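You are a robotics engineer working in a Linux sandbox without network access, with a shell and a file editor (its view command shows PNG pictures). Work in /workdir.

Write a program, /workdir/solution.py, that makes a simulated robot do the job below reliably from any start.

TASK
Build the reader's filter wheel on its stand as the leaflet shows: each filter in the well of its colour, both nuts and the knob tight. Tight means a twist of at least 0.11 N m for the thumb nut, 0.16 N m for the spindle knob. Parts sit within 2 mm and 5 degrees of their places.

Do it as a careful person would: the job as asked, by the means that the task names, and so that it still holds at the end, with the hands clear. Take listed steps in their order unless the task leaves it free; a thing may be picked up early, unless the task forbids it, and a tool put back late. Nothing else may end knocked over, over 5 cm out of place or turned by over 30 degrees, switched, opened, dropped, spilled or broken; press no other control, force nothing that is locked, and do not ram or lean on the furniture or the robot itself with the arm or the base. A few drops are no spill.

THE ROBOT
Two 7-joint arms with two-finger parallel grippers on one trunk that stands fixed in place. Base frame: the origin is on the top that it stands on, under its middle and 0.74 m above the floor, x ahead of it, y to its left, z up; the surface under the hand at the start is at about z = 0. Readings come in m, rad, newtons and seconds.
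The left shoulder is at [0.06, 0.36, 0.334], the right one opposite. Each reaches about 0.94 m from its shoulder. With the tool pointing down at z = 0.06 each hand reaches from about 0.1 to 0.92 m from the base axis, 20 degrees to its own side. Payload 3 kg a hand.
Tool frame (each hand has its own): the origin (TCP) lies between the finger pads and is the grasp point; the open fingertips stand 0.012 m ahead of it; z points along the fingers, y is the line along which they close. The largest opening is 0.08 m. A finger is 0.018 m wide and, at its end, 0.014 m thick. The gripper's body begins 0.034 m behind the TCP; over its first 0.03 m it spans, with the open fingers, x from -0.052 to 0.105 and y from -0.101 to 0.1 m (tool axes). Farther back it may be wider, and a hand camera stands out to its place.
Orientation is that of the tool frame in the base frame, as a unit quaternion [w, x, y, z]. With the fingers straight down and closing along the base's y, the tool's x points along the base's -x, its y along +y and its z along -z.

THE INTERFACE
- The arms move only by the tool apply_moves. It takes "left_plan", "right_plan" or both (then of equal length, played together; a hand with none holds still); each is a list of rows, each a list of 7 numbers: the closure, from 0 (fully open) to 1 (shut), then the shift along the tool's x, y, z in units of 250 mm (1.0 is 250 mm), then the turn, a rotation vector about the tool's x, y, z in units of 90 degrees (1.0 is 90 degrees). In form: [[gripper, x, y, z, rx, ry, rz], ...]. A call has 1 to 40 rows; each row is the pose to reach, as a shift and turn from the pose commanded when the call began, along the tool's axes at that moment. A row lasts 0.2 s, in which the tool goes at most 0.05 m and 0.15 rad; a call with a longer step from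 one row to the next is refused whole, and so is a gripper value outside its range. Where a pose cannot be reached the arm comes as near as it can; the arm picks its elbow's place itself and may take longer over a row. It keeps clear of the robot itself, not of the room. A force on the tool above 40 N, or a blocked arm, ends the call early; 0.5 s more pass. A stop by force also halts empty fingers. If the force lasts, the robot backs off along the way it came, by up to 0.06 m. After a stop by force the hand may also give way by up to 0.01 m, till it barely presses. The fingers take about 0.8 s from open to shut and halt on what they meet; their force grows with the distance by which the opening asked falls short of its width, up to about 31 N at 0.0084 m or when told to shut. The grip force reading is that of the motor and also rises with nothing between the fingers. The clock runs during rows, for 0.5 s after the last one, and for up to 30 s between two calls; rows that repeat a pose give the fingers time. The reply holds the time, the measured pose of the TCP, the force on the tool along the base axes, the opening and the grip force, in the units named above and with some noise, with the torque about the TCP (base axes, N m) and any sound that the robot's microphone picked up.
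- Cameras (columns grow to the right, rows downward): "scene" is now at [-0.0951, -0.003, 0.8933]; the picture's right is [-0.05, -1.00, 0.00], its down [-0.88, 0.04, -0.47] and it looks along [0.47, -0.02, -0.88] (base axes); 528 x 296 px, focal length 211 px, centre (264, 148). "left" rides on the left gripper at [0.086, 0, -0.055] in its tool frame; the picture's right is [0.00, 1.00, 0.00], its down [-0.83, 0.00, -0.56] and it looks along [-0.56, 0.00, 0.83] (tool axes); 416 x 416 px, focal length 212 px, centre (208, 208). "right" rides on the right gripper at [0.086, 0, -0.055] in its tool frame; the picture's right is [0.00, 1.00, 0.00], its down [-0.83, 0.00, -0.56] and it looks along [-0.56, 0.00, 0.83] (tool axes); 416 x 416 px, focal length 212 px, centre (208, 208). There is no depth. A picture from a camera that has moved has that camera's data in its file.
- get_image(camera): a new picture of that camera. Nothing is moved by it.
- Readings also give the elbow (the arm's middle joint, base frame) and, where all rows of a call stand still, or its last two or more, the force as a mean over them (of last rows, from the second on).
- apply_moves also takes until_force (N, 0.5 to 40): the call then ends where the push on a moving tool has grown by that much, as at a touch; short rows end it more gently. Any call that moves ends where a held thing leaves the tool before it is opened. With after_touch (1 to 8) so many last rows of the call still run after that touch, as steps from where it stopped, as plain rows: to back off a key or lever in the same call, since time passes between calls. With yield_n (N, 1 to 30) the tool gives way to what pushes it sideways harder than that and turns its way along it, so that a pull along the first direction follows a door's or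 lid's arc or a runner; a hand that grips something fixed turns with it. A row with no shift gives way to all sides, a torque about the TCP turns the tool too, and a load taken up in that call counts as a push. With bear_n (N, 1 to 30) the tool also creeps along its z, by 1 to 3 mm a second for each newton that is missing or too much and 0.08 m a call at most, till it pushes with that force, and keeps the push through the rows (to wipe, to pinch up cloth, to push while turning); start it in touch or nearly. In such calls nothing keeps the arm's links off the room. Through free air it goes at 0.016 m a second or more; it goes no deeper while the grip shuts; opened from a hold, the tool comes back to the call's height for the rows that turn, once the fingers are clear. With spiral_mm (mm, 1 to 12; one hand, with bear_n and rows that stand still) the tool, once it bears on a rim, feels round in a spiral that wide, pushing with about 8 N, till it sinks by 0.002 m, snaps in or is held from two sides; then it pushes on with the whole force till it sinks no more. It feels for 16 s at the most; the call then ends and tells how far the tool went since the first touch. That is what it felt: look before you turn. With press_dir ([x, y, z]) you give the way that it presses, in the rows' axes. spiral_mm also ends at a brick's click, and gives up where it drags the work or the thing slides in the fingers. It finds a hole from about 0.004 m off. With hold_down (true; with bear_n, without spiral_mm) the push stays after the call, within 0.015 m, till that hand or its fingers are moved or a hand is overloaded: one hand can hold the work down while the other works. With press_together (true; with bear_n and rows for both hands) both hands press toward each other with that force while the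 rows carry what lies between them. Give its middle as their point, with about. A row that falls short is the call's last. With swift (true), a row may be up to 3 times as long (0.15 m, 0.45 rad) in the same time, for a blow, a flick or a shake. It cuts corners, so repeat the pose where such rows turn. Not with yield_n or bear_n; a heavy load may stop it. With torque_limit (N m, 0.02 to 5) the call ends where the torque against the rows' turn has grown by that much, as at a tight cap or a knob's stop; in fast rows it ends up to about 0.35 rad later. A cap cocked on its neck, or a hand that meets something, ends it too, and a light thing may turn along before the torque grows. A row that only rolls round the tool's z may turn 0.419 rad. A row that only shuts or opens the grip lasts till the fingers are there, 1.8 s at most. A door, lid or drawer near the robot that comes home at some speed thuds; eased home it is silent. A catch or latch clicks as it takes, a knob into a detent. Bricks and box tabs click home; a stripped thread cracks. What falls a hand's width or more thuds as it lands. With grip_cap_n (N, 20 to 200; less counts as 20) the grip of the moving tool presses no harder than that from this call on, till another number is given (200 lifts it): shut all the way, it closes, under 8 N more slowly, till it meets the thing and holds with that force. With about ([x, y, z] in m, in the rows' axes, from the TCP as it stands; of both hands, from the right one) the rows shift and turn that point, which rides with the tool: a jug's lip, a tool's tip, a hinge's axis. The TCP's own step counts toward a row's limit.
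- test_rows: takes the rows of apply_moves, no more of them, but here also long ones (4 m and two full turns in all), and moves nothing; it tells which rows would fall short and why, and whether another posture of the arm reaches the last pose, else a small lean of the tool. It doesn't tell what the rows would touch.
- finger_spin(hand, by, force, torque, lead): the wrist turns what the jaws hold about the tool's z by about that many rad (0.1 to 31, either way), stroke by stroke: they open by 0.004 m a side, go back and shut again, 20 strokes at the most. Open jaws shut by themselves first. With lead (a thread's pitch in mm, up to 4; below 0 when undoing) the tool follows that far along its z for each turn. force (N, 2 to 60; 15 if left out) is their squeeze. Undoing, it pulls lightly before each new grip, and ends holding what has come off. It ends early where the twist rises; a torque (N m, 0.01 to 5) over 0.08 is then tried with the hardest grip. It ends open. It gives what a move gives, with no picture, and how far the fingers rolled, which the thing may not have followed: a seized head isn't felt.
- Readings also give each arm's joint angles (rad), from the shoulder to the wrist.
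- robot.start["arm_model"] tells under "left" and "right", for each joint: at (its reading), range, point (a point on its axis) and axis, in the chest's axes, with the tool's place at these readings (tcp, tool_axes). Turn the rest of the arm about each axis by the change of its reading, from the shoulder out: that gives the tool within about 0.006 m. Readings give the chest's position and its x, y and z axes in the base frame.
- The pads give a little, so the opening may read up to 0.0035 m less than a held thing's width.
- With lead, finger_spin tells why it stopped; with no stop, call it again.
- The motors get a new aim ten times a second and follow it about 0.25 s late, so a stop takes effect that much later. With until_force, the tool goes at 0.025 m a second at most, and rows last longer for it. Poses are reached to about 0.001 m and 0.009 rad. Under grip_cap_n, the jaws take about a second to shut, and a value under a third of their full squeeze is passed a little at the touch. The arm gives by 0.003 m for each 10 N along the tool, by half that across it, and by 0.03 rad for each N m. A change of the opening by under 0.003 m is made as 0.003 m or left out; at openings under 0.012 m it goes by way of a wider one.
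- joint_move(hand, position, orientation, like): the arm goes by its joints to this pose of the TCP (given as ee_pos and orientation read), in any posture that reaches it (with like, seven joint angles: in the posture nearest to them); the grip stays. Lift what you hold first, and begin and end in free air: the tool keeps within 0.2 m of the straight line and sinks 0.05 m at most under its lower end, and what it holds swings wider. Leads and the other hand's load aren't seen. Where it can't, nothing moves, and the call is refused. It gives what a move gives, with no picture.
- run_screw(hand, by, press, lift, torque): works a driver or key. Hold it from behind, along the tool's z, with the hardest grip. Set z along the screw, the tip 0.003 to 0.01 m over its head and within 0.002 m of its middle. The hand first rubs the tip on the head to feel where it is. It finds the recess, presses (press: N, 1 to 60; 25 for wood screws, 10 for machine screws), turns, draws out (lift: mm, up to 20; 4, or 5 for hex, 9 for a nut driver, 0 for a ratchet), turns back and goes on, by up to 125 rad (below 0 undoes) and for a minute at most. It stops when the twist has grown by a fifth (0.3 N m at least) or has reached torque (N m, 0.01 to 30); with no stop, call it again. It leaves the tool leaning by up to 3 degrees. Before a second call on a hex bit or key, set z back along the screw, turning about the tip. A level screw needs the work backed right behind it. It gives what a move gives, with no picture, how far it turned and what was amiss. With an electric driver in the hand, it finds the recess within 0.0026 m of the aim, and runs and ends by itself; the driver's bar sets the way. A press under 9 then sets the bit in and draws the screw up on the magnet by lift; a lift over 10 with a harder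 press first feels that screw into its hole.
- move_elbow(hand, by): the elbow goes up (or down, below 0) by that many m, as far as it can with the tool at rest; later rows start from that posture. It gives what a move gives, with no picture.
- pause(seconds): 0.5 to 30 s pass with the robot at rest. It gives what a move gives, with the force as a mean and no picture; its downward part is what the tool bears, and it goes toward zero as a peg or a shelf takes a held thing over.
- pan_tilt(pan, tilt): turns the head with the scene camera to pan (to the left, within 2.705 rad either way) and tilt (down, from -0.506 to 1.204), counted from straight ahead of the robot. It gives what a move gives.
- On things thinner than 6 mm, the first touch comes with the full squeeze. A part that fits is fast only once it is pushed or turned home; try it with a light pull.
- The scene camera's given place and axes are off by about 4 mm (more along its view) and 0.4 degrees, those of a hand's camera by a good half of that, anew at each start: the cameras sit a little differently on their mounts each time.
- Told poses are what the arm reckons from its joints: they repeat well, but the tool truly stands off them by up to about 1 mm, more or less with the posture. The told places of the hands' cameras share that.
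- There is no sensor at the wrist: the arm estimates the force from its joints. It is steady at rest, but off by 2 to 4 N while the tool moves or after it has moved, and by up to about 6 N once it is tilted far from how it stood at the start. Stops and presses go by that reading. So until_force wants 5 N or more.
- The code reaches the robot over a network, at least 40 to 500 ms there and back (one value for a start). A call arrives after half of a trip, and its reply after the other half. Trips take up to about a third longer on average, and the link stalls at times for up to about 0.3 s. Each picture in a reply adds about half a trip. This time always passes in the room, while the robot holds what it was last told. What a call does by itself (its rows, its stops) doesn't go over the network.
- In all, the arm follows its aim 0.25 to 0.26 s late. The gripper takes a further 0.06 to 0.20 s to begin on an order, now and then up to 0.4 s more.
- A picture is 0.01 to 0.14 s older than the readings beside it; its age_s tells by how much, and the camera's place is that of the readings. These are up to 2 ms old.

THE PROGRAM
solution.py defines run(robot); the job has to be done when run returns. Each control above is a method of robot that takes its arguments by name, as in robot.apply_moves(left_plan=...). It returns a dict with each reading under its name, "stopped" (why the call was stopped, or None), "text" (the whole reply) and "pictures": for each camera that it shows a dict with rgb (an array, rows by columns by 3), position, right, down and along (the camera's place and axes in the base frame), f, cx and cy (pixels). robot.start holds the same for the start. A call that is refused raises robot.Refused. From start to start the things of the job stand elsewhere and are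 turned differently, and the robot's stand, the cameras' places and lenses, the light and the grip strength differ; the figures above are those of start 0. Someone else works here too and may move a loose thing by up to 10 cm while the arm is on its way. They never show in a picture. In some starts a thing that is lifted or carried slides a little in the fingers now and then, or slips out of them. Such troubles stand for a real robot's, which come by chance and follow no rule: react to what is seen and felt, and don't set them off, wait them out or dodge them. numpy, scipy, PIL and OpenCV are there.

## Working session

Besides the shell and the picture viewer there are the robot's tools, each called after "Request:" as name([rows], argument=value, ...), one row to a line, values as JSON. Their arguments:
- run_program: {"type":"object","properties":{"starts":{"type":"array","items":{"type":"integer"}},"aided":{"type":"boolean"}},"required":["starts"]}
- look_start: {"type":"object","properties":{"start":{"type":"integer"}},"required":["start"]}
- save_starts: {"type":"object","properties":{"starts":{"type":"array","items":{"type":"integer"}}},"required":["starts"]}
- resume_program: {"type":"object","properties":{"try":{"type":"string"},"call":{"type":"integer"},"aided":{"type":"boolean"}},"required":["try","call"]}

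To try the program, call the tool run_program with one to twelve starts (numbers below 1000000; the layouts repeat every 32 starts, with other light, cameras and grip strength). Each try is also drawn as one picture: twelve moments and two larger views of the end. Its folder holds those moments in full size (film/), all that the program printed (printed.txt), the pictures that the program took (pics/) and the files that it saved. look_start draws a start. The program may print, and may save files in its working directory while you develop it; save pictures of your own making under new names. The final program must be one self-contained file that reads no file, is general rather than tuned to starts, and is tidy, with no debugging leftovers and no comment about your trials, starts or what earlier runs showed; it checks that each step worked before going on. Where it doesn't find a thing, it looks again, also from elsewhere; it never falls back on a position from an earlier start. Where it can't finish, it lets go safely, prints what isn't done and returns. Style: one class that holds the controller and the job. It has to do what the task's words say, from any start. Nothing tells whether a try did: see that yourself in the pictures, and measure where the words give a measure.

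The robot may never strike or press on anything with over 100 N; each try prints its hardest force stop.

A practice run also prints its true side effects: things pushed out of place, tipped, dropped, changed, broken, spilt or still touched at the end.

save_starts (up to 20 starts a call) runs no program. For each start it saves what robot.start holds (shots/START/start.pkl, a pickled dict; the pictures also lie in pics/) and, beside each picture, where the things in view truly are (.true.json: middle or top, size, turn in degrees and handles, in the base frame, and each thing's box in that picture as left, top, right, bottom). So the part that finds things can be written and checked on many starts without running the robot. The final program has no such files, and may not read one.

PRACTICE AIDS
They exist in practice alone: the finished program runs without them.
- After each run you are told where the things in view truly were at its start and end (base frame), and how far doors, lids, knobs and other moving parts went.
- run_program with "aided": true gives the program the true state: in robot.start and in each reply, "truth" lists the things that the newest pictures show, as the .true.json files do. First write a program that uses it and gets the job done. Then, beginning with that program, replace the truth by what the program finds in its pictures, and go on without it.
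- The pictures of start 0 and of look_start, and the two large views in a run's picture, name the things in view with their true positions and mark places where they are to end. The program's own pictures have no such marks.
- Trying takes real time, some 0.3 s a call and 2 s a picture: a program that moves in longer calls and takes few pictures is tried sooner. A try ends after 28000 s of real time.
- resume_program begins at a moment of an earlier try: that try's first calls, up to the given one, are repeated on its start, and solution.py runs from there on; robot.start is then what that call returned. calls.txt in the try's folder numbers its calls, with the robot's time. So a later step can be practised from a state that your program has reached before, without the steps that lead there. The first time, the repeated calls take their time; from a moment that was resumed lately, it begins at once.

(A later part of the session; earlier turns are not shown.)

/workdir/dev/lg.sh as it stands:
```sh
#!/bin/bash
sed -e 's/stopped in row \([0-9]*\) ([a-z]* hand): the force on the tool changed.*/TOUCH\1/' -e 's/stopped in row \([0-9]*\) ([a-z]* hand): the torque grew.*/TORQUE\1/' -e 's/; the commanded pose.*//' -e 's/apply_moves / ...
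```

Request:
run_program(starts=[12,13,19,20], aided=true)

```text
start 12: the program crashed; ended at 1902 s after 1192 calls; force stops 1, the hardest at 40 N; side effects: none; picture: runs/038_start12/film.png
truly, at the start (base frame, m): filter wheel middle [0.277, 0.279, 0.017], turned 79.0 degrees; optical filter middle [0.417, -0.281, 0.007], turned -17.0 degrees; optical filter middle [0.451, -0.139, 0.007], turned -45.0 degrees; optical filter middle [0.406, -0.337, 0.007], turned 0.0 degrees; optical filter middle [0.158, -0.122, 0.007], turned -82.0 degrees; optical filter middle [0.192, 0.035, 0.007], turned 91.0 degrees; optical filter middle [0.399, -0.179, 0.007], turned -178.0 degrees; optical filter middle [0.134, -0.233, 0.007], turned 136.0 degrees; optical filter middle [0.394, -0.233, 0.007], turned -141.0 degrees; retaining plate middle [0.487, 0.393, 0.008], turned -130.0 degrees; drive pulley middle [0.465, 0.057, 0.007], turned -26.0 degrees; thumb nut middle [0.495, -0.003, 0.007], turned 30.0 degrees; spindle knob middle [0.511, -0.214, 0.01], turned -62.0 degrees; leaflet middle [0.634, 0.045, 0.133], turned -90.0 degrees; filter holder middle [0.305, -0.18, 0.004], turned -90.0 degrees
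truly, at the end (base frame, m): filter wheel middle [0.33, 0.045, 0.045], turned -91.0 degrees; optical filter middle [0.417, -0.281, 0.007], turned -17.0 degrees; optical filter middle [0.31, 0.093, 0.038], turned -25.0 degrees; optical filter middle [0.35, 0.093, 0.038], turned -31.0 degrees; optical filter middle [0.378, 0.065, 0.038], turned -76.0 degrees; optical filter middle [0.377, 0.025, 0.038], turned 29.0 degrees; optical filter middle [0.399, -0.179, 0.007], turned -178.0 degrees; optical filter middle [0.309, -0.003, 0.038], turned 100.0 degrees; retaining plate middle [0.33, 0.045, 0.053], turned -91.0 degrees; drive pulley middle [0.33, 0.045, 0.069], turned -152.0 degrees; thumb nut middle [0.329, -0.018, 0.055], turned 60.0 degrees; thumb nut middle [0.36, 0.009, 0.055], turned 152.0 degrees; spindle knob middle [0.292, 0.022, 0.058], turned -124.0 degrees; filter holder middle [0.305, -0.18, 0.004], turned -90.0 degrees; leaflet middle [0.634, 0.045, 0.133], turned -90.0 degrees
Traceback (most recent call last):
  File "solution.py", line 1533, in run
    Chaos(robot).build()
    ~~~~~~~~~~~~~~~~~~^^
  File "solution.py", line 1418, in build
    self.persist(step.name, lambda: self.assemble(step))
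    ~~~~~~~~~~~~^^^^^^^^^^^^^^^^^^^^^^^^^^^^^^^^^^^^^^^^
  File "solution.py", line 1386, in persist
    return action()
  File "solution.py", line 1418, in <lambda>
    self.persist(step.name, lambda: self.assemble(step))
                                    ~~~~~~~~~~~~~^^^^^^
  File "solution.py", line 1527, in assemble
    return super().assemble(step)
           ~~~~~~~~~~~~~~~~^^^^^^
  File "solution.py", line 1461, in assemble
    s.tag=step.name; s.say('==',step.name); return super().assemble(step)
                                                   ~~~~~~~~~~~~~~~~^^^^^^
  File "solution.py", line 1406, in assemble
    self.pick(step, thing)
    ~~~~~~~~~^^^^^^^^^^^^^
  File "solution.py", line 1151, in pick
    tool, width, suited = self.reach_for(step, thing)
                          ~~~~~~~~~~~~~~^^^^^^^^^^^^^
  File "solution.py", line 1466, in reach_for
    tool,w,ok=super().reach_for(*a); s.say('  reach',s.hand,tool[:3,3],f'yaw {yaw_of(tool):.2f} lean {np.arcsin(tool[2,0]):.2f} tip {a[1].tip} {ok} w {w} op {s.opening[s.hand]}',s.joints(s.hand)); return tool,w,ok
              ~~~~~~~~~~~~~~~~~^^^^
  File "solution.py", line 1102, in reach_for
    tool = self.go_over(choices, opening, dearest=99 if tier or thing.tip else AWKWARD)
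  File "solution.py", line 509, in go_over
    if tool[2, 3] == height or "fall short" not in self.call("test_rows", **self.plan_of(way_down))["text"]:
                                                   ~~~~~~~~~^^^^^^^^^^^^^^^^^^^^^^^^^^^^^^^^^^^^^^^
  File "solution.py", line 1441, in call
    if s.state['t']>s.CAP: s.say('TIME CAP'); raise KeyError('cap')
                                              ^^^^^^^^^^^^^^^^^^^^^
KeyError: 'cap'

start 13: the program crashed; ended at 1901 s after 983 calls; force stops 0; side effects: none; picture: runs/038_start13/film.png
truly, at the start (base frame, m): filter wheel middle [0.315, 0.145, 0.017], turned -90.0 degrees; optical filter middle [0.499, -0.198, 0.007], turned -42.0 degrees; optical filter middle [0.437, 0.041, 0.007], turned -57.0 degrees; optical filter middle [0.448, -0.238, 0.007], turned -59.0 degrees; optical filter middle [0.401, -0.31, 0.007], turned 123.0 degrees; optical filter middle [0.515, -0.303, 0.007], turned 172.0 degrees; optical filter middle [0.496, -0.026, 0.007], turned -14.0 degrees; retaining plate middle [0.378, 0.369, 0.008], turned 141.0 degrees; thumb nut middle [0.385, -0.21, 0.007], turned 127.0 degrees; thumb nut middle [0.453, -0.107, 0.007], turned -20.0 degrees; spindle knob middle [0.463, -0.338, 0.01], turned 79.0 degrees; leaflet middle [0.634, -0.055, 0.133], turned -90.0 degrees; filter holder middle [0.305, -0.28, 0.004], turned -90.0 degrees
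truly, at the end (base frame, m): filter wheel middle [0.33, -0.055, 0.045], turned -89.0 degrees; optical filter middle [0.499, -0.198, 0.007], turned -42.0 degrees; optical filter middle [0.309, -0.007, 0.038], turned -52.0 degrees; optical filter middle [0.349, -0.007, 0.038], turned 3.0 degrees; optical filter middle [0.378, -0.034, 0.038], turned 177.0 degrees; optical filter middle [0.378, -0.074, 0.038], turned -35.0 degrees; optical filter middle [0.496, -0.026, 0.007], turned -14.0 degrees; optical filter middle [0.311, -0.103, 0.038], turned 159.0 degrees; optical filter middle [0.282, -0.075, 0.038], turned 177.0 degrees; retaining plate middle [0.33, -0.055, 0.053], turned 91.0 degrees; drive pulley middle [0.33, -0.055, 0.069], turned -29.0 degrees; thumb nut middle [0.417, -0.193, 0.007], turned 127.0 degrees; thumb nut middle [0.331, -0.118, 0.055], turned -179.0 degrees; spindle knob middle [0.383, -0.038, 0.058], turned -1.0 degrees; filter holder middle [0.305, -0.28, 0.004], turned -90.0 degrees; leaflet middle [0.634, -0.055, 0.133], turned -90.0 degrees
Traceback (most recent call last):
  File "solution.py", line 1533, in run
    Chaos(robot).build()
    ~~~~~~~~~~~~~~~~~~^^
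  File "solution.py", line 1418, in build
    self.persist(step.name, lambda: self.assemble(step))
    ~~~~~~~~~~~~^^^^^^^^^^^^^^^^^^^^^^^^^^^^^^^^^^^^^^^^
  File "solution.py", line 1386, in persist
    return action()
  File "solution.py", line 1418, in <lambda>
    self.persist(step.name, lambda: self.assemble(step))
                                    ~~~~~~~~~~~~~^^^^^^
  File "solution.py", line 1527, in assemble
    return super().assemble(step)
           ~~~~~~~~~~~~~~~~^^^^^^
  File "solution.py", line 1461, in assemble
    s.tag=step.name; s.say('==',step.name); return super().assemble(step)
                                                   ~~~~~~~~~~~~~~~~^^^^^^
  File "solution.py", line 1401, in assemble
    thing = self.find(step)
  File "solution.py", line 1037, in find
    seen = self.inspect(step, thing)
  File "solution.py", line 1478, in inspect
    s.say('   inspect',s.told(thing)); t=super().inspect(step,thing); s.say('   ->',s.told(t)); return t
                                         ~~~~~~~~~~~~~~~^^^^^^^^^^^^
  File "solution.py", line 932, in inspect
    views = self.look_round(step.kind, thing.pose)
  File "solution.py", line 919, in look_round
    views.append(self.look(self.hand))
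                 ~~~~~~~~~^^^^^^^^^^^
  File "solution.py", line 1456, in look
    v=super().look(camera); p=dict(s.raw); p['rgb']=cv2.imencode('.png',np.asarray(p['rgb']))[1]
  File "solution.py", line 591, in look
    raw = self.call("get_image", camera=camera)["pictures"][camera]
          ~~~~~~~~~^^^^^^^^^^^^^^^^^^^^^^^^^^^^
  File "solution.py", line 1441, in call
    if s.state['t']>s.CAP: s.say('TIME CAP'); raise KeyError('cap')
                                              ^^^^^^^^^^^^^^^^^^^^^
KeyError: 'cap'

start 19: the program crashed; ended at 1900 s after 1099 calls; force stops 2, the hardest at 40 N; side effects: none; picture: runs/038_start19/film.png
truly, at the start (base frame, m): filter wheel middle [0.213, 0.203, 0.017], turned 110.0 degrees; optical filter middle [0.468, -0.091, 0.007], turned 44.0 degrees; optical filter middle [0.168, -0.278, 0.007], turned 28.0 degrees; optical filter middle [0.409, -0.071, 0.007], turned 11.0 degrees; optical filter middle [0.203, 0.008, 0.007], turned 111.0 degrees; optical filter middle [0.46, -0.316, 0.007], turned 68.0 degrees; optical filter middle [0.248, -0.33, 0.007], turned 28.0 degrees; optical filter middle [0.158, 0.059, 0.007], turned -95.0 degrees; optical filter middle [0.36, 0.236, 0.007], turned -123.0 degrees; retaining plate middle [0.4, 0.414, 0.008], turned -45.0 degrees; drive pulley middle [0.496, -0.158, 0.007], turned 171.0 degrees; thumb nut middle [0.455, 0.071, 0.007], turned -152.0 degrees; spindle knob middle [0.465, -0.006, 0.01], turned -37.0 degrees; leaflet middle [0.634, 0.045, 0.133], turned -90.0 degrees; filter holder middle [0.305, -0.18, 0.004], turned -90.0 degrees
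truly, at the end (base frame, m): filter wheel middle [0.33, 0.045, 0.045], turned -90.0 degrees; optical filter middle [0.468, -0.091, 0.007], turned 44.0 degrees; optical filter middle [0.31, 0.093, 0.038], turned -19.0 degrees; optical filter middle [0.35, 0.093, 0.038], turned 71.0 degrees; optical filter middle [0.378, 0.065, 0.038], turned 92.0 degrees; optical filter middle [0.378, 0.025, 0.038], turned 61.0 degrees; optical filter middle [0.248, -0.33, 0.007], turned 28.0 degrees; optical filter middle [0.31, -0.003, 0.038], turned -34.0 degrees; optical filter middle [0.282, 0.025, 0.038], turned -101.0 degrees; retaining plate middle [0.33, 0.045, 0.053], turned -90.0 degrees; drive pulley middle [0.33, 0.045, 0.069], turned -19.0 degrees; thumb nut middle [0.33, -0.018, 0.055], turned -137.0 degrees; thumb nut middle [0.302, 0.012, 0.055], turned -135.0 degrees; spindle knob middle [0.3, 0.18, 0.01], turned -72.0 degrees; filter holder middle [0.305, -0.18, 0.004], turned -90.0 degrees; leaflet middle [0.634, 0.045, 0.133], turned -90.0 degrees
Traceback (most recent call last):
  File "solution.py", line 1533, in run
    Chaos(robot).build()
    ~~~~~~~~~~~~~~~~~~^^
  File "solution.py", line 1418, in build
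    self.persist(step.name, lambda: self.assemble(step))
    ~~~~~~~~~~~~^^^^^^^^^^^^^^^^^^^^^^^^^^^^^^^^^^^^^^^^
  File "solution.py", line 1386, in persist
    return action()
  File "solution.py", line 1418, in <lambda>
    self.persist(step.name, lambda: self.assemble(step))
                                    ~~~~~~~~~~~~~^^^^^^
  File "solution.py", line 1527, in assemble
    return super().assemble(step)
           ~~~~~~~~~~~~~~~~^^^^^^
  File "solution.py", line 1461, in assemble
    s.tag=step.name; s.say('==',step.name); return super().assemble(step)
                                                   ~~~~~~~~~~~~~~~~^^^^^^
  File "solution.py", line 1401, in assemble
    thing = self.find(step)
  File "solution.py", line 1037, in find
    seen = self.inspect(step, thing)
  File "solution.py", line 1478, in inspect
    s.say('   inspect',s.told(thing)); t=super().inspect(step,thing); s.say('   ->',s.told(t)); return t
                                         ~~~~~~~~~~~~~~~^^^^^^^^^^^^
  File "solution.py", line 932, in inspect
    views = self.look_round(step.kind, thing.pose)
  File "solution.py", line 915, in look_round
    tool = self.go_over(dict.fromkeys(SIDES, tools), 60, max(TRAVEL_HEIGHT, tools[0][2, 3]))
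  File "solution.py", line 509, in go_over
    if tool[2, 3] == height or "fall short" not in self.call("test_rows", **self.plan_of(way_down))["text"]:
                                                   ~~~~~~~~~^^^^^^^^^^^^^^^^^^^^^^^^^^^^^^^^^^^^^^^
  File "solution.py", line 1441, in call
    if s.state['t']>s.CAP: s.say('TIME CAP'); raise KeyError('cap')
                                              ^^^^^^^^^^^^^^^^^^^^^
KeyError: 'cap'

start 20: the program ran to its end; ended at 1895 s after 1089 calls; force stops 0; side effects: none; picture: runs/038_start20/film.png
truly, at the start (base frame, m): filter wheel middle [0.202, 0.167, 0.017], turned -172.0 degrees; optical filter middle [0.459, -0.045, 0.007], turned -61.0 degrees; optical filter middle [0.607, -0.297, 0.007], turned -114.0 degrees; optical filter middle [0.454, 0.032, 0.007], turned -71.0 degrees; optical filter middle [0.555, -0.307, 0.007], turned 149.0 degrees; optical filter middle [0.469, -0.364, 0.007], turned 168.0 degrees; optical filter middle [0.485, 0.127, 0.007], turned 27.0 degrees; retaining plate middle [0.24, 0.396, 0.008], turned -22.0 degrees; drive pulley middle [0.48, -0.168, 0.007], turned 96.0 degrees; spindle knob middle [0.47, -0.464, 0.01], turned 79.0 degrees; leaflet middle [0.634, -0.005, 0.133], turned -90.0 degrees
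truly, at the end (base frame, m): filter wheel middle [0.33, -0.005, 0.045], turned -90.0 degrees; optical filter middle [0.459, -0.045, 0.007], turned -61.0 degrees; optical filter middle [0.31, 0.043, 0.038], turned 82.0 degrees; optical filter middle [0.349, 0.043, 0.038], turned -1.0 degrees; optical filter middle [0.181, -0.046, 0.007], turned 132.0 degrees; optical filter middle [0.309, -0.053, 0.038], turned -57.0 degrees; optical filter middle [0.281, -0.025, 0.038], turned 63.0 degrees; retaining plate middle [0.33, -0.005, 0.053], turned 90.0 degrees; drive pulley middle [0.328, -0.002, 0.086], turned 156.0 degrees; thumb nut middle [0.33, -0.068, 0.055], turned -100.0 degrees; thumb nut middle [0.322, -0.115, 0.01], turned 145.0 degrees; spindle knob middle [0.47, -0.464, 0.01], turned 79.0 degrees; filter holder middle [0.305, -0.23, 0.004], turned -90.0 degrees
Stopped: too long. Not done: drive pulley, spindle knob.
```

```bash
cd /workdir; ls runs | tail -8; wc -l src/*.py; cat dev/lg2.sh; wc runs/038_start20/log.txt
```

```text
035_start77
035_start78
035_start79
037_start74
038_start12
038_start13
038_start19
038_start20
  354 src/a_head.py
  231 src/b_arm.py
  150 src/c_vision.py
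  319 src/d_find.py
  375 src/e_job.py
 1429 total
#!/bin/bash
bash dev/lg.sh $1 400 | grep -vE "sight|posture off|label|^\[[0-9 ]*\] hunt|^ [a-z]* tip" | sed -e 's/\.0\b//g' -e 's/\[ /[/g' -e 's/ \]/]/g' -e 's/ F \[.*| */ /' -e 's/ op \([0-9.]*\) \[.*/ op \1/' | cut -c1-${2:-170}
  376  5239 30906 runs/038_start20/log.txt
```

```bash
cd /workdir; cat src/e_job.py
```

```text
    # ---------------------------------------------------------------- handling

    def grips(self, step, tip):
        """For each hand the grips, in the frame of a part's place, that get it to its seat or nearer to upright."""
        part, seat = PARTS[step.kind], self.assembly() @ step.seat
        if tip == ASKEW:
            return {}
        if tip != UPRIGHT:
            sides = YAWS if tip == INVERTED else (0,)
            return dict.fromkeys(SIDES, [tipping_grip(part, tip, side, LEANS[k]) for side in sides for k in (0, -1)])
        tools = [pointing_down(0, 0, part.grip, yaw) for yaw in YAWS]
        period = 2 * np.pi / part.ways
        grips = {}
        for hand in SIDES:
            ways = self.rank(hand, [seat @ tool for tool in tools], opening_at(seat, part.width), dearest=AWKWARD + 5)
            yaws = np.array([yaw_of(inv(seat) @ way.tool) for way in ways])
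            grips[hand] = [tool for tool in tools if (abs(wrap(yaws - yaw_of(tool), period)) < 0.01).any()]
        return grips

    def other_grips(self, thing):
        """Sets of grips that only serve to fetch a part, each with the part's width between the jaws and their opening.

        A hand that cannot come nearer takes the part farther out on its fingertips, or sweeps it in with one of them.
        """
        part, holds = PARTS[thing.kind], [(YAWS, PARTS[thing.kind].width)]
        low = part.grip + 1 if thing.kind in DISCS else 17.5
        if thing.tip == SIDEWAYS:
            holds, low = [(YAWS[::12], part.width), (YAWS[6::12], part.top)], max(low, part.radius)
        elif thing.tip == ASKEW:
            holds = [(YAWS[abs(np.sin(YAWS)) < limit], np.hypot(part.width, part.top)) for limit in (0.3, 0.75, 2)]
        for offset, play in ((3, None), (7, None), (10, None), (3, 5), (6, 80), (10, 80)):
            for sides, width in holds:
                opening = min(width + play, 80) if play else opening_at(thing.pose, width)
                aside = 38 - width / 2 if opening == 80 else 0
                tools = [pointing_down(0, 0, low if thing.tip else part.grip, side) for side in sides]
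                tools += [slanting(side, offset, low, lean) @ frame(y=y)
                          for side in sides for lean in LEANS if abs(lean) > offset / 20 for y in {aside, -aside}]
                yield tools, width, opening

    def reach_for(self, step, thing):
        """Bring a hand over a part. Returns the grip, the part's width in it, and whether it gets the part on."""
        width = PARTS[step.kind].width
        tiers = [(self.grips(step, thing.tip), width, opening_at(thing.pose, width))]
        tiers += [(dict.fromkeys(SIDES, tools), *sizes) for tools, *sizes in self.other_grips(thing)]
        for tier, (grips, width, opening) in enumerate(tiers):
            choices = {hand: [thing.pose @ tool for tool in tools] for hand, tools in grips.items()}
            tool = self.go_over(choices, opening, dearest=99 if tier or thing.tip else AWKWARD)
            if tool is not None:
                self.opening[self.hand] = opening
                return tool, width, tier == 0
        raise Setback("no hand gets at it")

    def look_again(self, step, thing, stage):
        """A fresh sighting of the upright part that the hand is coming down to, where the camera has a view of it."""
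        view = self.look(self.hand)
        screens = TRUNK + (posts(self.fitted(self.assembly()).solids) if thing.pose[2, 3] < 20 else [])
        if self.camera(view)[2, 3] < thing.pose[2, 3] + 50 or self.is_hidden(view, thing.pose, screens):
            return thing
        kinds = [step.kind] if stage == 2 else DISCS if step.kind in DISCS else SMALL
        seen = self.sight([view], [(kind, UPRIGHT) for kind in kinds], thing.pose, turn_known=stage > 0)
        if seen.score < (0.2 if stage else 0.35) or gap(seen.pose, thing.pose) > (3 if stage == 2 else 7):
            self.scan(view)
            raise Setback("it is not where it was")
        # The colour is judged from high up, where nothing stands before it. In the hand's shadow it may fade to white.
        if stage or colour_of(seen.tint) == "white":
            seen.tint = thing.tint
        if not may_be(step, seen):
            self.note(seen)
            raise Setback("from nearby it is another part")
        if stage == 0:
            self.scan(view)
            self.forget(seen)
        return seen

    def close_in(self, step, thing, tool):
        """Go down to a part in stages, in case it has been moved. Returns the last sighting."""
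        for stage in range(3):
            if stage == 1:
                if clearance(placed_balls(tool[None], hand_balls(self.opening[self.hand])), self.obstacles()) < 0.5:
                    self.note(thing)
                    raise Setback("something is in the way")
                self.move(drawn_back(tool, tool[2, 3] + 24))
            elif stage == 2:
                self.feel(tool, stride=5)
            if thing.tip == UPRIGHT:
                before, thing = thing, self.look_again(step, thing, stage)
                tool = frame(*thing.pose[:2, 3] - before.pose[:2, 3]) @ tool
        if abs(self.pose(self.hand)[2, 3] - tool[2, 3]) > 2:
            self.note(thing)
            raise Setback("the fingers met something")
        return thing

    def pick(self, step, thing):
        """Take a step's part and lift it."""
        part = PARTS[step.kind]
        tool, width, suited = self.reach_for(step, thing)
        thing = self.close_in(step, thing, tool)
        grasp, tip, opening = inv(self.pose(self.hand)) @ thing.pose, thing.tip, self.opening[self.hand]
        grasp[1, 3] = 0
        self.grip(0)
        between = self.width(self.hand) + 1
        if (between < part.top - 2.5) if tip == ASKEW else (abs(between - width) > 2.5):
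            self.grip(opening)
            self.fallen.add((step.kind, step.colour))
            raise Setback("the fingers did not get it")
        if tip == ASKEW:
            tip, width = UPRIGHT, min(between, part.width)
        seats = [self.assembly() @ other.seat for other in STEPS if other.kind == step.kind]
        if part.pitch and tip == UPRIGHT and any(gap(thing.pose, seat) < 3 for seat in seats):
            self.unscrew(part)
        if tip != UPRIGHT and suited:
            tip -= 1
            grasp = inv(tipping_grip(part, tip, np.pi, LEANS[0 if grasp[0, 2] > 0 else -1]))
        self.doubts = []
        self.held = SimpleNamespace(step=step, kind=step.kind, tip=tip, tint=thing.tint, width=width, grasp=grasp)
        if thing.tip == ASKEW or not is_level(thing.pose):
            self.move(frame(z=55) @ self.pose(self.hand))
            raise Setback("it lay askew and has to be laid flat first")
        self.rise()

    def carry_over(self, places):
        """Bring the held part over one of some poses. Returns that pose, or None."""
        tools = [place @ inv(self.held.grasp) for place in places]
        tool = self.go_over({self.hand: tools}, opening_at(places[0], self.held.width))
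        return None if tool is None else tool @ self.held.grasp

    def release(self):
        """Let go of the held part and go up. Returns a sighting of where it was left."""
        held, self.held = self.held, None
        pose = self.pose(self.hand) @ held.grasp
        self.grip(opening_at(pose, held.width))
        self.rise()
        pose = frame(*pose[:3, 3], yaw_of(pose))
        return SimpleNamespace(kind=held.kind, tip=held.tip, pose=pose, tint=held.tint, trust=1)

    def set_down(self):
        """Put the held part on a free spot of the bench from which it is easily got on."""
        part, tip = PARTS[self.held.kind], self.held.tip
        grips = self.grips(self.held.step, tip)

        def is_handy(place):
            return any(self.rank(hand, [place @ tool for tool in tools], part.width + 14, dearest=EASY + 8 * bool(tip))
                       for hand, tools in grips.items())

        spots = np.array([(x, y, 10, part.radius) for x in range(180, 540, 30) for y in range(-480, 481, 30)])
        free = clearance(spots[:, None], self.obstacles())
        cost = norm(spots[:, :2] - self.pose(self.hand)[:2, 3], axis=1) + 10 * np.maximum(35 - free, 0)
        for x, y, *_ in spots[free > 8][cost[free > 8].argsort()]:
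            places = [frame(x, y, 0, yaw) for yaw in YAWS[::2]]
            places = list(filter(is_handy, places)) if tip == SIDEWAYS else places * is_handy(places[0])
            spot = self.carry_over(places) if places else None
            if spot is not None:
                tool = spot @ inv(self.held.grasp)
                self.move(drawn_back(tool, tool[2, 3] + 20))
                self.feel(tool)
                thing = self.release()
                thing.pose[2, 3] = 0
                self.note(thing)
                return
        raise Failure("there is no free spot to put the part down")

    # ---------------------------------------------------------------- assembling

    def assembly(self):
        return self.stands[self.hand] @ frame(yaw=self.wheel_play)

    def measure_assembly(self, view, screens):
        """The assembly's pose as this picture shows it, past some cylinders that hide it."""
        pose = self.assembly()
        shape = self.fitted(frame()) if self.done else SHAPES["stand"]
        shape = shape._replace(solids=shape.solids + SPINDLE * bool(self.done), screens=moved(screens, inv(pose)))
        return self.fit([view], shape, pose, (0.3, 0.3, 0, 0, 0, 0.01 if self.done else 0.001))

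    def measure_grasp(self, view):
        """The held part's pose in the tool's frame as the picture shows it; it must not have slid far.

        A part that has moved much is likelier to have slid down than aside. Only a disc shows its turn and tilt.
        """
        shape, expected, disc = SHAPES[self.held.kind], view.tool @ self.held.grasp, self.held.kind in DISCS
        shifts = np.mgrid[-2:2.1:0.5, -2:2.1:0.5, -6:1.1:0.5].reshape(3, -1).T
        turned = [expected @ frame(yaw=yaw) for yaw in (np.arange(-15, 16) * 0.02 if disc else [0])]
        odds = np.array([self.match(view, shape, pose, shifts, 0.7) for pose in turned])
        k, s = np.unravel_index((odds - 0.02 * (abs(shifts) ** (2, 2, 1)).sum(1)).argmax(), odds.shape)
        leeway = (2, 2, 1, 0.02, 0.02, 0.03) if disc else (1, 1, 1, 0, 0, 0)
        pose = self.fit([view], shape, frame(*shifts[s]) @ turned[k], leeway, reach=2.5)
        slide = difference(expected, pose)
        if self.match(view, shape, pose)[0] < 0.25 or norm(slide[:2]) > 4 or norm(slide[3:5]) > 0.03:
            raise Setback("it has slid in the fingers")
        return inv(view.tool) @ pose

    def insert(self, tool):
        """Lower the held part until the tool is at its pose, feeling for the way in where it catches."""
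        wiggle = np.outer(np.sin(np.arange(1, 25) * np.pi / 6) * np.linspace(0.02, 0.06, 24), (0, 0, 0, 0, 0, 1))
        self.feel(frame(z=-0.5) @ tool)
        for changes, options in 2 * [(np.zeros((3, 6)), {"spiral_mm": 3}), (wiggle, {})]:
            if self.pose(self.hand)[2, 3] < tool[2, 3] + 1.2:
                return
            self.play(changes, bear_n=8, **options)
            here = self.pose(self.hand)
            self.feel(frame(z=tool[2, 3] - here[2, 3] - 0.5) @ here)
        if self.pose(self.hand)[2, 3] > tool[2, 3] + 2:
            raise Setback("it does not go in")

    def screw_home(self, part):
        """Run the held part down its thread with long strokes of the wrist, then tighten it."""
        hand, sign = self.hand, SIGNS[self.hand][6]
        first, last = (LOWEST[6] + 0.35, HIGHEST[6] - 0.35)[::int(sign)]

        def roll(angle):
            count = int(abs(angle) / 0.4) + 1
            return np.outer(np.arange(1, count + 1) / count, (0, 0, 0, 0, 0, angle))

        rest, bottom = (THREAD_TURNS - 0.3) * 2 * np.pi, self.pose(hand)[2, 3] - THREAD_TURNS * part.pitch
        while True:
            angle = min(rest, max(sign * (last - self.joints(hand)[6]), 0.1))
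            rest -= angle
            lead = (0, 0, part.pitch * angle / (2 * np.pi), 0, 0, 0)
            if self.play(np.vstack([lead, roll(angle) + lead]), torque_limit=0.4) or rest < 0.1:
                break
            # A hand that stands off the thread's axis feels a push toward it.
            push = (self.state[f"{hand}_force"] @ self.pose(hand)[:3, :3])[:2]
            back = np.vstack([np.zeros(6), roll(-min(rest + 2.5, abs(self.joints(hand)[6] - first)))])
            back[:, :2] = 0.18 * push.clip(-12, 12) * (norm(push) > 4)
            self.play(np.vstack([np.zeros(6), back, back[-1]]), [part.width + 8] * (len(back) + 1) + [0])
        return self.tighten(part, bottom)

    def tighten(self, part, bottom):
        """Turn on until a fresh grip meets the twist at once. Past the bottom, where fingers slip, ask for less."""
        slips = 0
        for _ in range(9):
            past = self.pose(self.hand)[2, 3] < bottom - 0.5
            reply = self.call("finger_spin", hand=self.hand, by=8, force=30, lead=0.01 if past else part.pitch,
                              torque=part.torque * (1.13 if slips > 1 else 1.3))
            if "rose to the torque" not in reply["text"]:
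                slips += past
            elif float(reply["fingers rolled"]) < 0.3:
                return True
        return False

    def unscrew(self, part):
        """Take a part that has gone on badly off its thread again."""
        for _ in range(3):
            self.call("finger_spin", hand=self.hand, by=-20, force=30, lead=-part.pitch)
            if self.width(self.hand) < part.width + 2:
                return
        raise Failure("it does not come off its thread again")

    def measure_seat(self, step, view):
        """The pose of a step's seat as a picture shows it, with the part in it."""
        shape, seat = SHAPES[step.kind], self.assembly() @ step.seat
        if step.kind == "wheel":
            return self.fit([view], shape, seat, (0.3, 0.3, 0, 0, 0, 0.03))
        return self.measure_assembly(view, moved(shape.solids, seat)) @ step.seat

    def height_in_seat(self, step, views):
        """How high over its seat some pictures show a step's part; infinite if they don't show it there."""
        shape = SHAPES[step.kind]._replace(screens=self.fitted(inv(step.seat)).solids)
        shifts = np.outer(np.arange(-2, 20, 0.5), (0, 0, 1))
        scores = np.mean([self.match(view, shape, self.measure_seat(step, view), shifts) for view in views], 0)
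        return shifts[scores.argmax(), 2] if scores.max() > 0.3 else np.inf

    def check_seat(self, step, thing):
        """Look whether the part that was let go sits in its place; if not, it counts as loose again.

        From one side alone, a part that is off centre seems to be too high or too low.
        """
        view = self.look(self.hand)
        seat, height = self.measure_seat(step, view), self.height_in_seat(step, [view])
        play = difference(self.stands[self.hand] @ step.seat, seat)[5]
        if height > 1.5:
            height = self.height_in_seat(step, self.look_round(step.kind, seat) or [view])
        if height == np.inf:
            self.scan(view)
            self.fallen.add((step.kind, step.colour))
            raise Setback("it is not in its place")
        if height > 2:
            thing.pose = frame(z=height) @ seat
            self.note(thing)
            raise Setback("it sits too high")
        self.wheel_play = play

    def check_filters(self):
        """Whether all filters still sit in their wells. One that has been knocked out has to be done again."""
        views = self.look_round("wheel", self.assembly() @ self.done[0].seat)
        assemblies = [self.measure_assembly(view, []) for view in views]
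        count, self.shaken = len(self.done), False
        for step in self.done[1:]:
            shape = SHAPES["filter"]._replace(screens=self.fitted(inv(step.seat)).solids)
            if views and all(self.match(view, shape, at @ step.seat)[0] < 0.4 for view, at in zip(views, assemblies)):
                print(f"The {step.name} has been knocked out of its seat.")
                self.done.remove(step)
                self.fallen.add((step.kind, step.colour))
        return len(self.done) == count

    def mount(self, step):
        """Put the held part in its seat."""
        part = PARTS[step.kind]
        if self.held.tip != UPRIGHT or self.held.grasp[2, 2] > -0.997:
            raise Setback("it has to be taken again with an upright hand")
        start = frame(z=part.pitch * THREAD_TURNS) @ step.seat
        seat = self.carry_over([self.assembly() @ start @ frame(yaw=yaw) for yaw in YAWS[::len(YAWS) // part.ways]])
        if seat is None:
            raise Setback("the hand does not get it to its seat")
        above = frame(z=part.entry + 6 - start[2, 3])
        self.move(above @ seat @ inv(self.held.grasp))
        view = self.look(self.hand)
        self.held.grasp = self.measure_grasp(view)
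        screens = moved(SHAPES[step.kind].solids, view.tool @ self.held.grasp)
        tool = self.measure_assembly(view, screens) @ inv(self.assembly()) @ seat @ inv(self.held.grasp)
        self.move(frame(z=-3) @ above @ tool)
        self.insert(tool)
        fast = not part.pitch or self.screw_home(part)
        thing = self.release()
        self.check_seat(step, thing)
        if not fast:
            self.note(thing)
            raise Setback("it does not get tight")

    # ---------------------------------------------------------------- the job

    def empty_hand(self):
        self.rise()
        if self.held:
            self.set_down()

    def persist(self, name, action):
        """Do something, beginning again with an empty hand after each setback."""
        for self.attempt in range(ATTEMPTS):
            try:
                self.empty_hand()
                return action()
            except (Setback, self.robot.Refused) as setback:
                print(f"{name}: {setback}; trying again.")
        raise Failure(f"{name} failed {ATTEMPTS} times")

    def prepare(self):
        """Get both arms out of the way, and look at the bench."""
        for self.hand in SIDES:
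            self.rise(370)
        for self.hand in sorted(SIDES, key=lambda hand: SIDES[hand] * self.pose(hand)[1, 3]):
            self.park()
        self.survey(pan=0.25 * (0, 1, -1)[self.attempt % 3])

    def assemble(self, step):
        """Do a step. The plate has to wait if it would cover a filter that is no longer in its seat."""
        thing = self.find(step)
        on_bench = is_level(thing.pose) and thing.pose[2, 3] < 10
        if step.kind == "plate" and on_bench and self.shaken and not self.check_filters():
            self.note(thing)
            return
        self.pick(step, thing)
        self.mount(step)
        self.done.append(step)

    def pending(self):
        return [step for step in STEPS if step not in self.done]

    def build(self):
        try:
            self.persist("survey", self.prepare)
            while self.pending():
                step = self.pending()[0]
                self.persist(step.name, lambda: self.assemble(step))
            print("The filter wheel is built.")
        except Failure as failure:
            print(f"Stopped: {failure}. Not done: {', '.join(step.name for step in self.pending())}.")
        try:
            self.persist("parking", self.park)
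        except Failure as failure:
            print(f"The {self.hand} hand is not parked: {failure}.")


def run(robot):
    Builder(robot).build()
```

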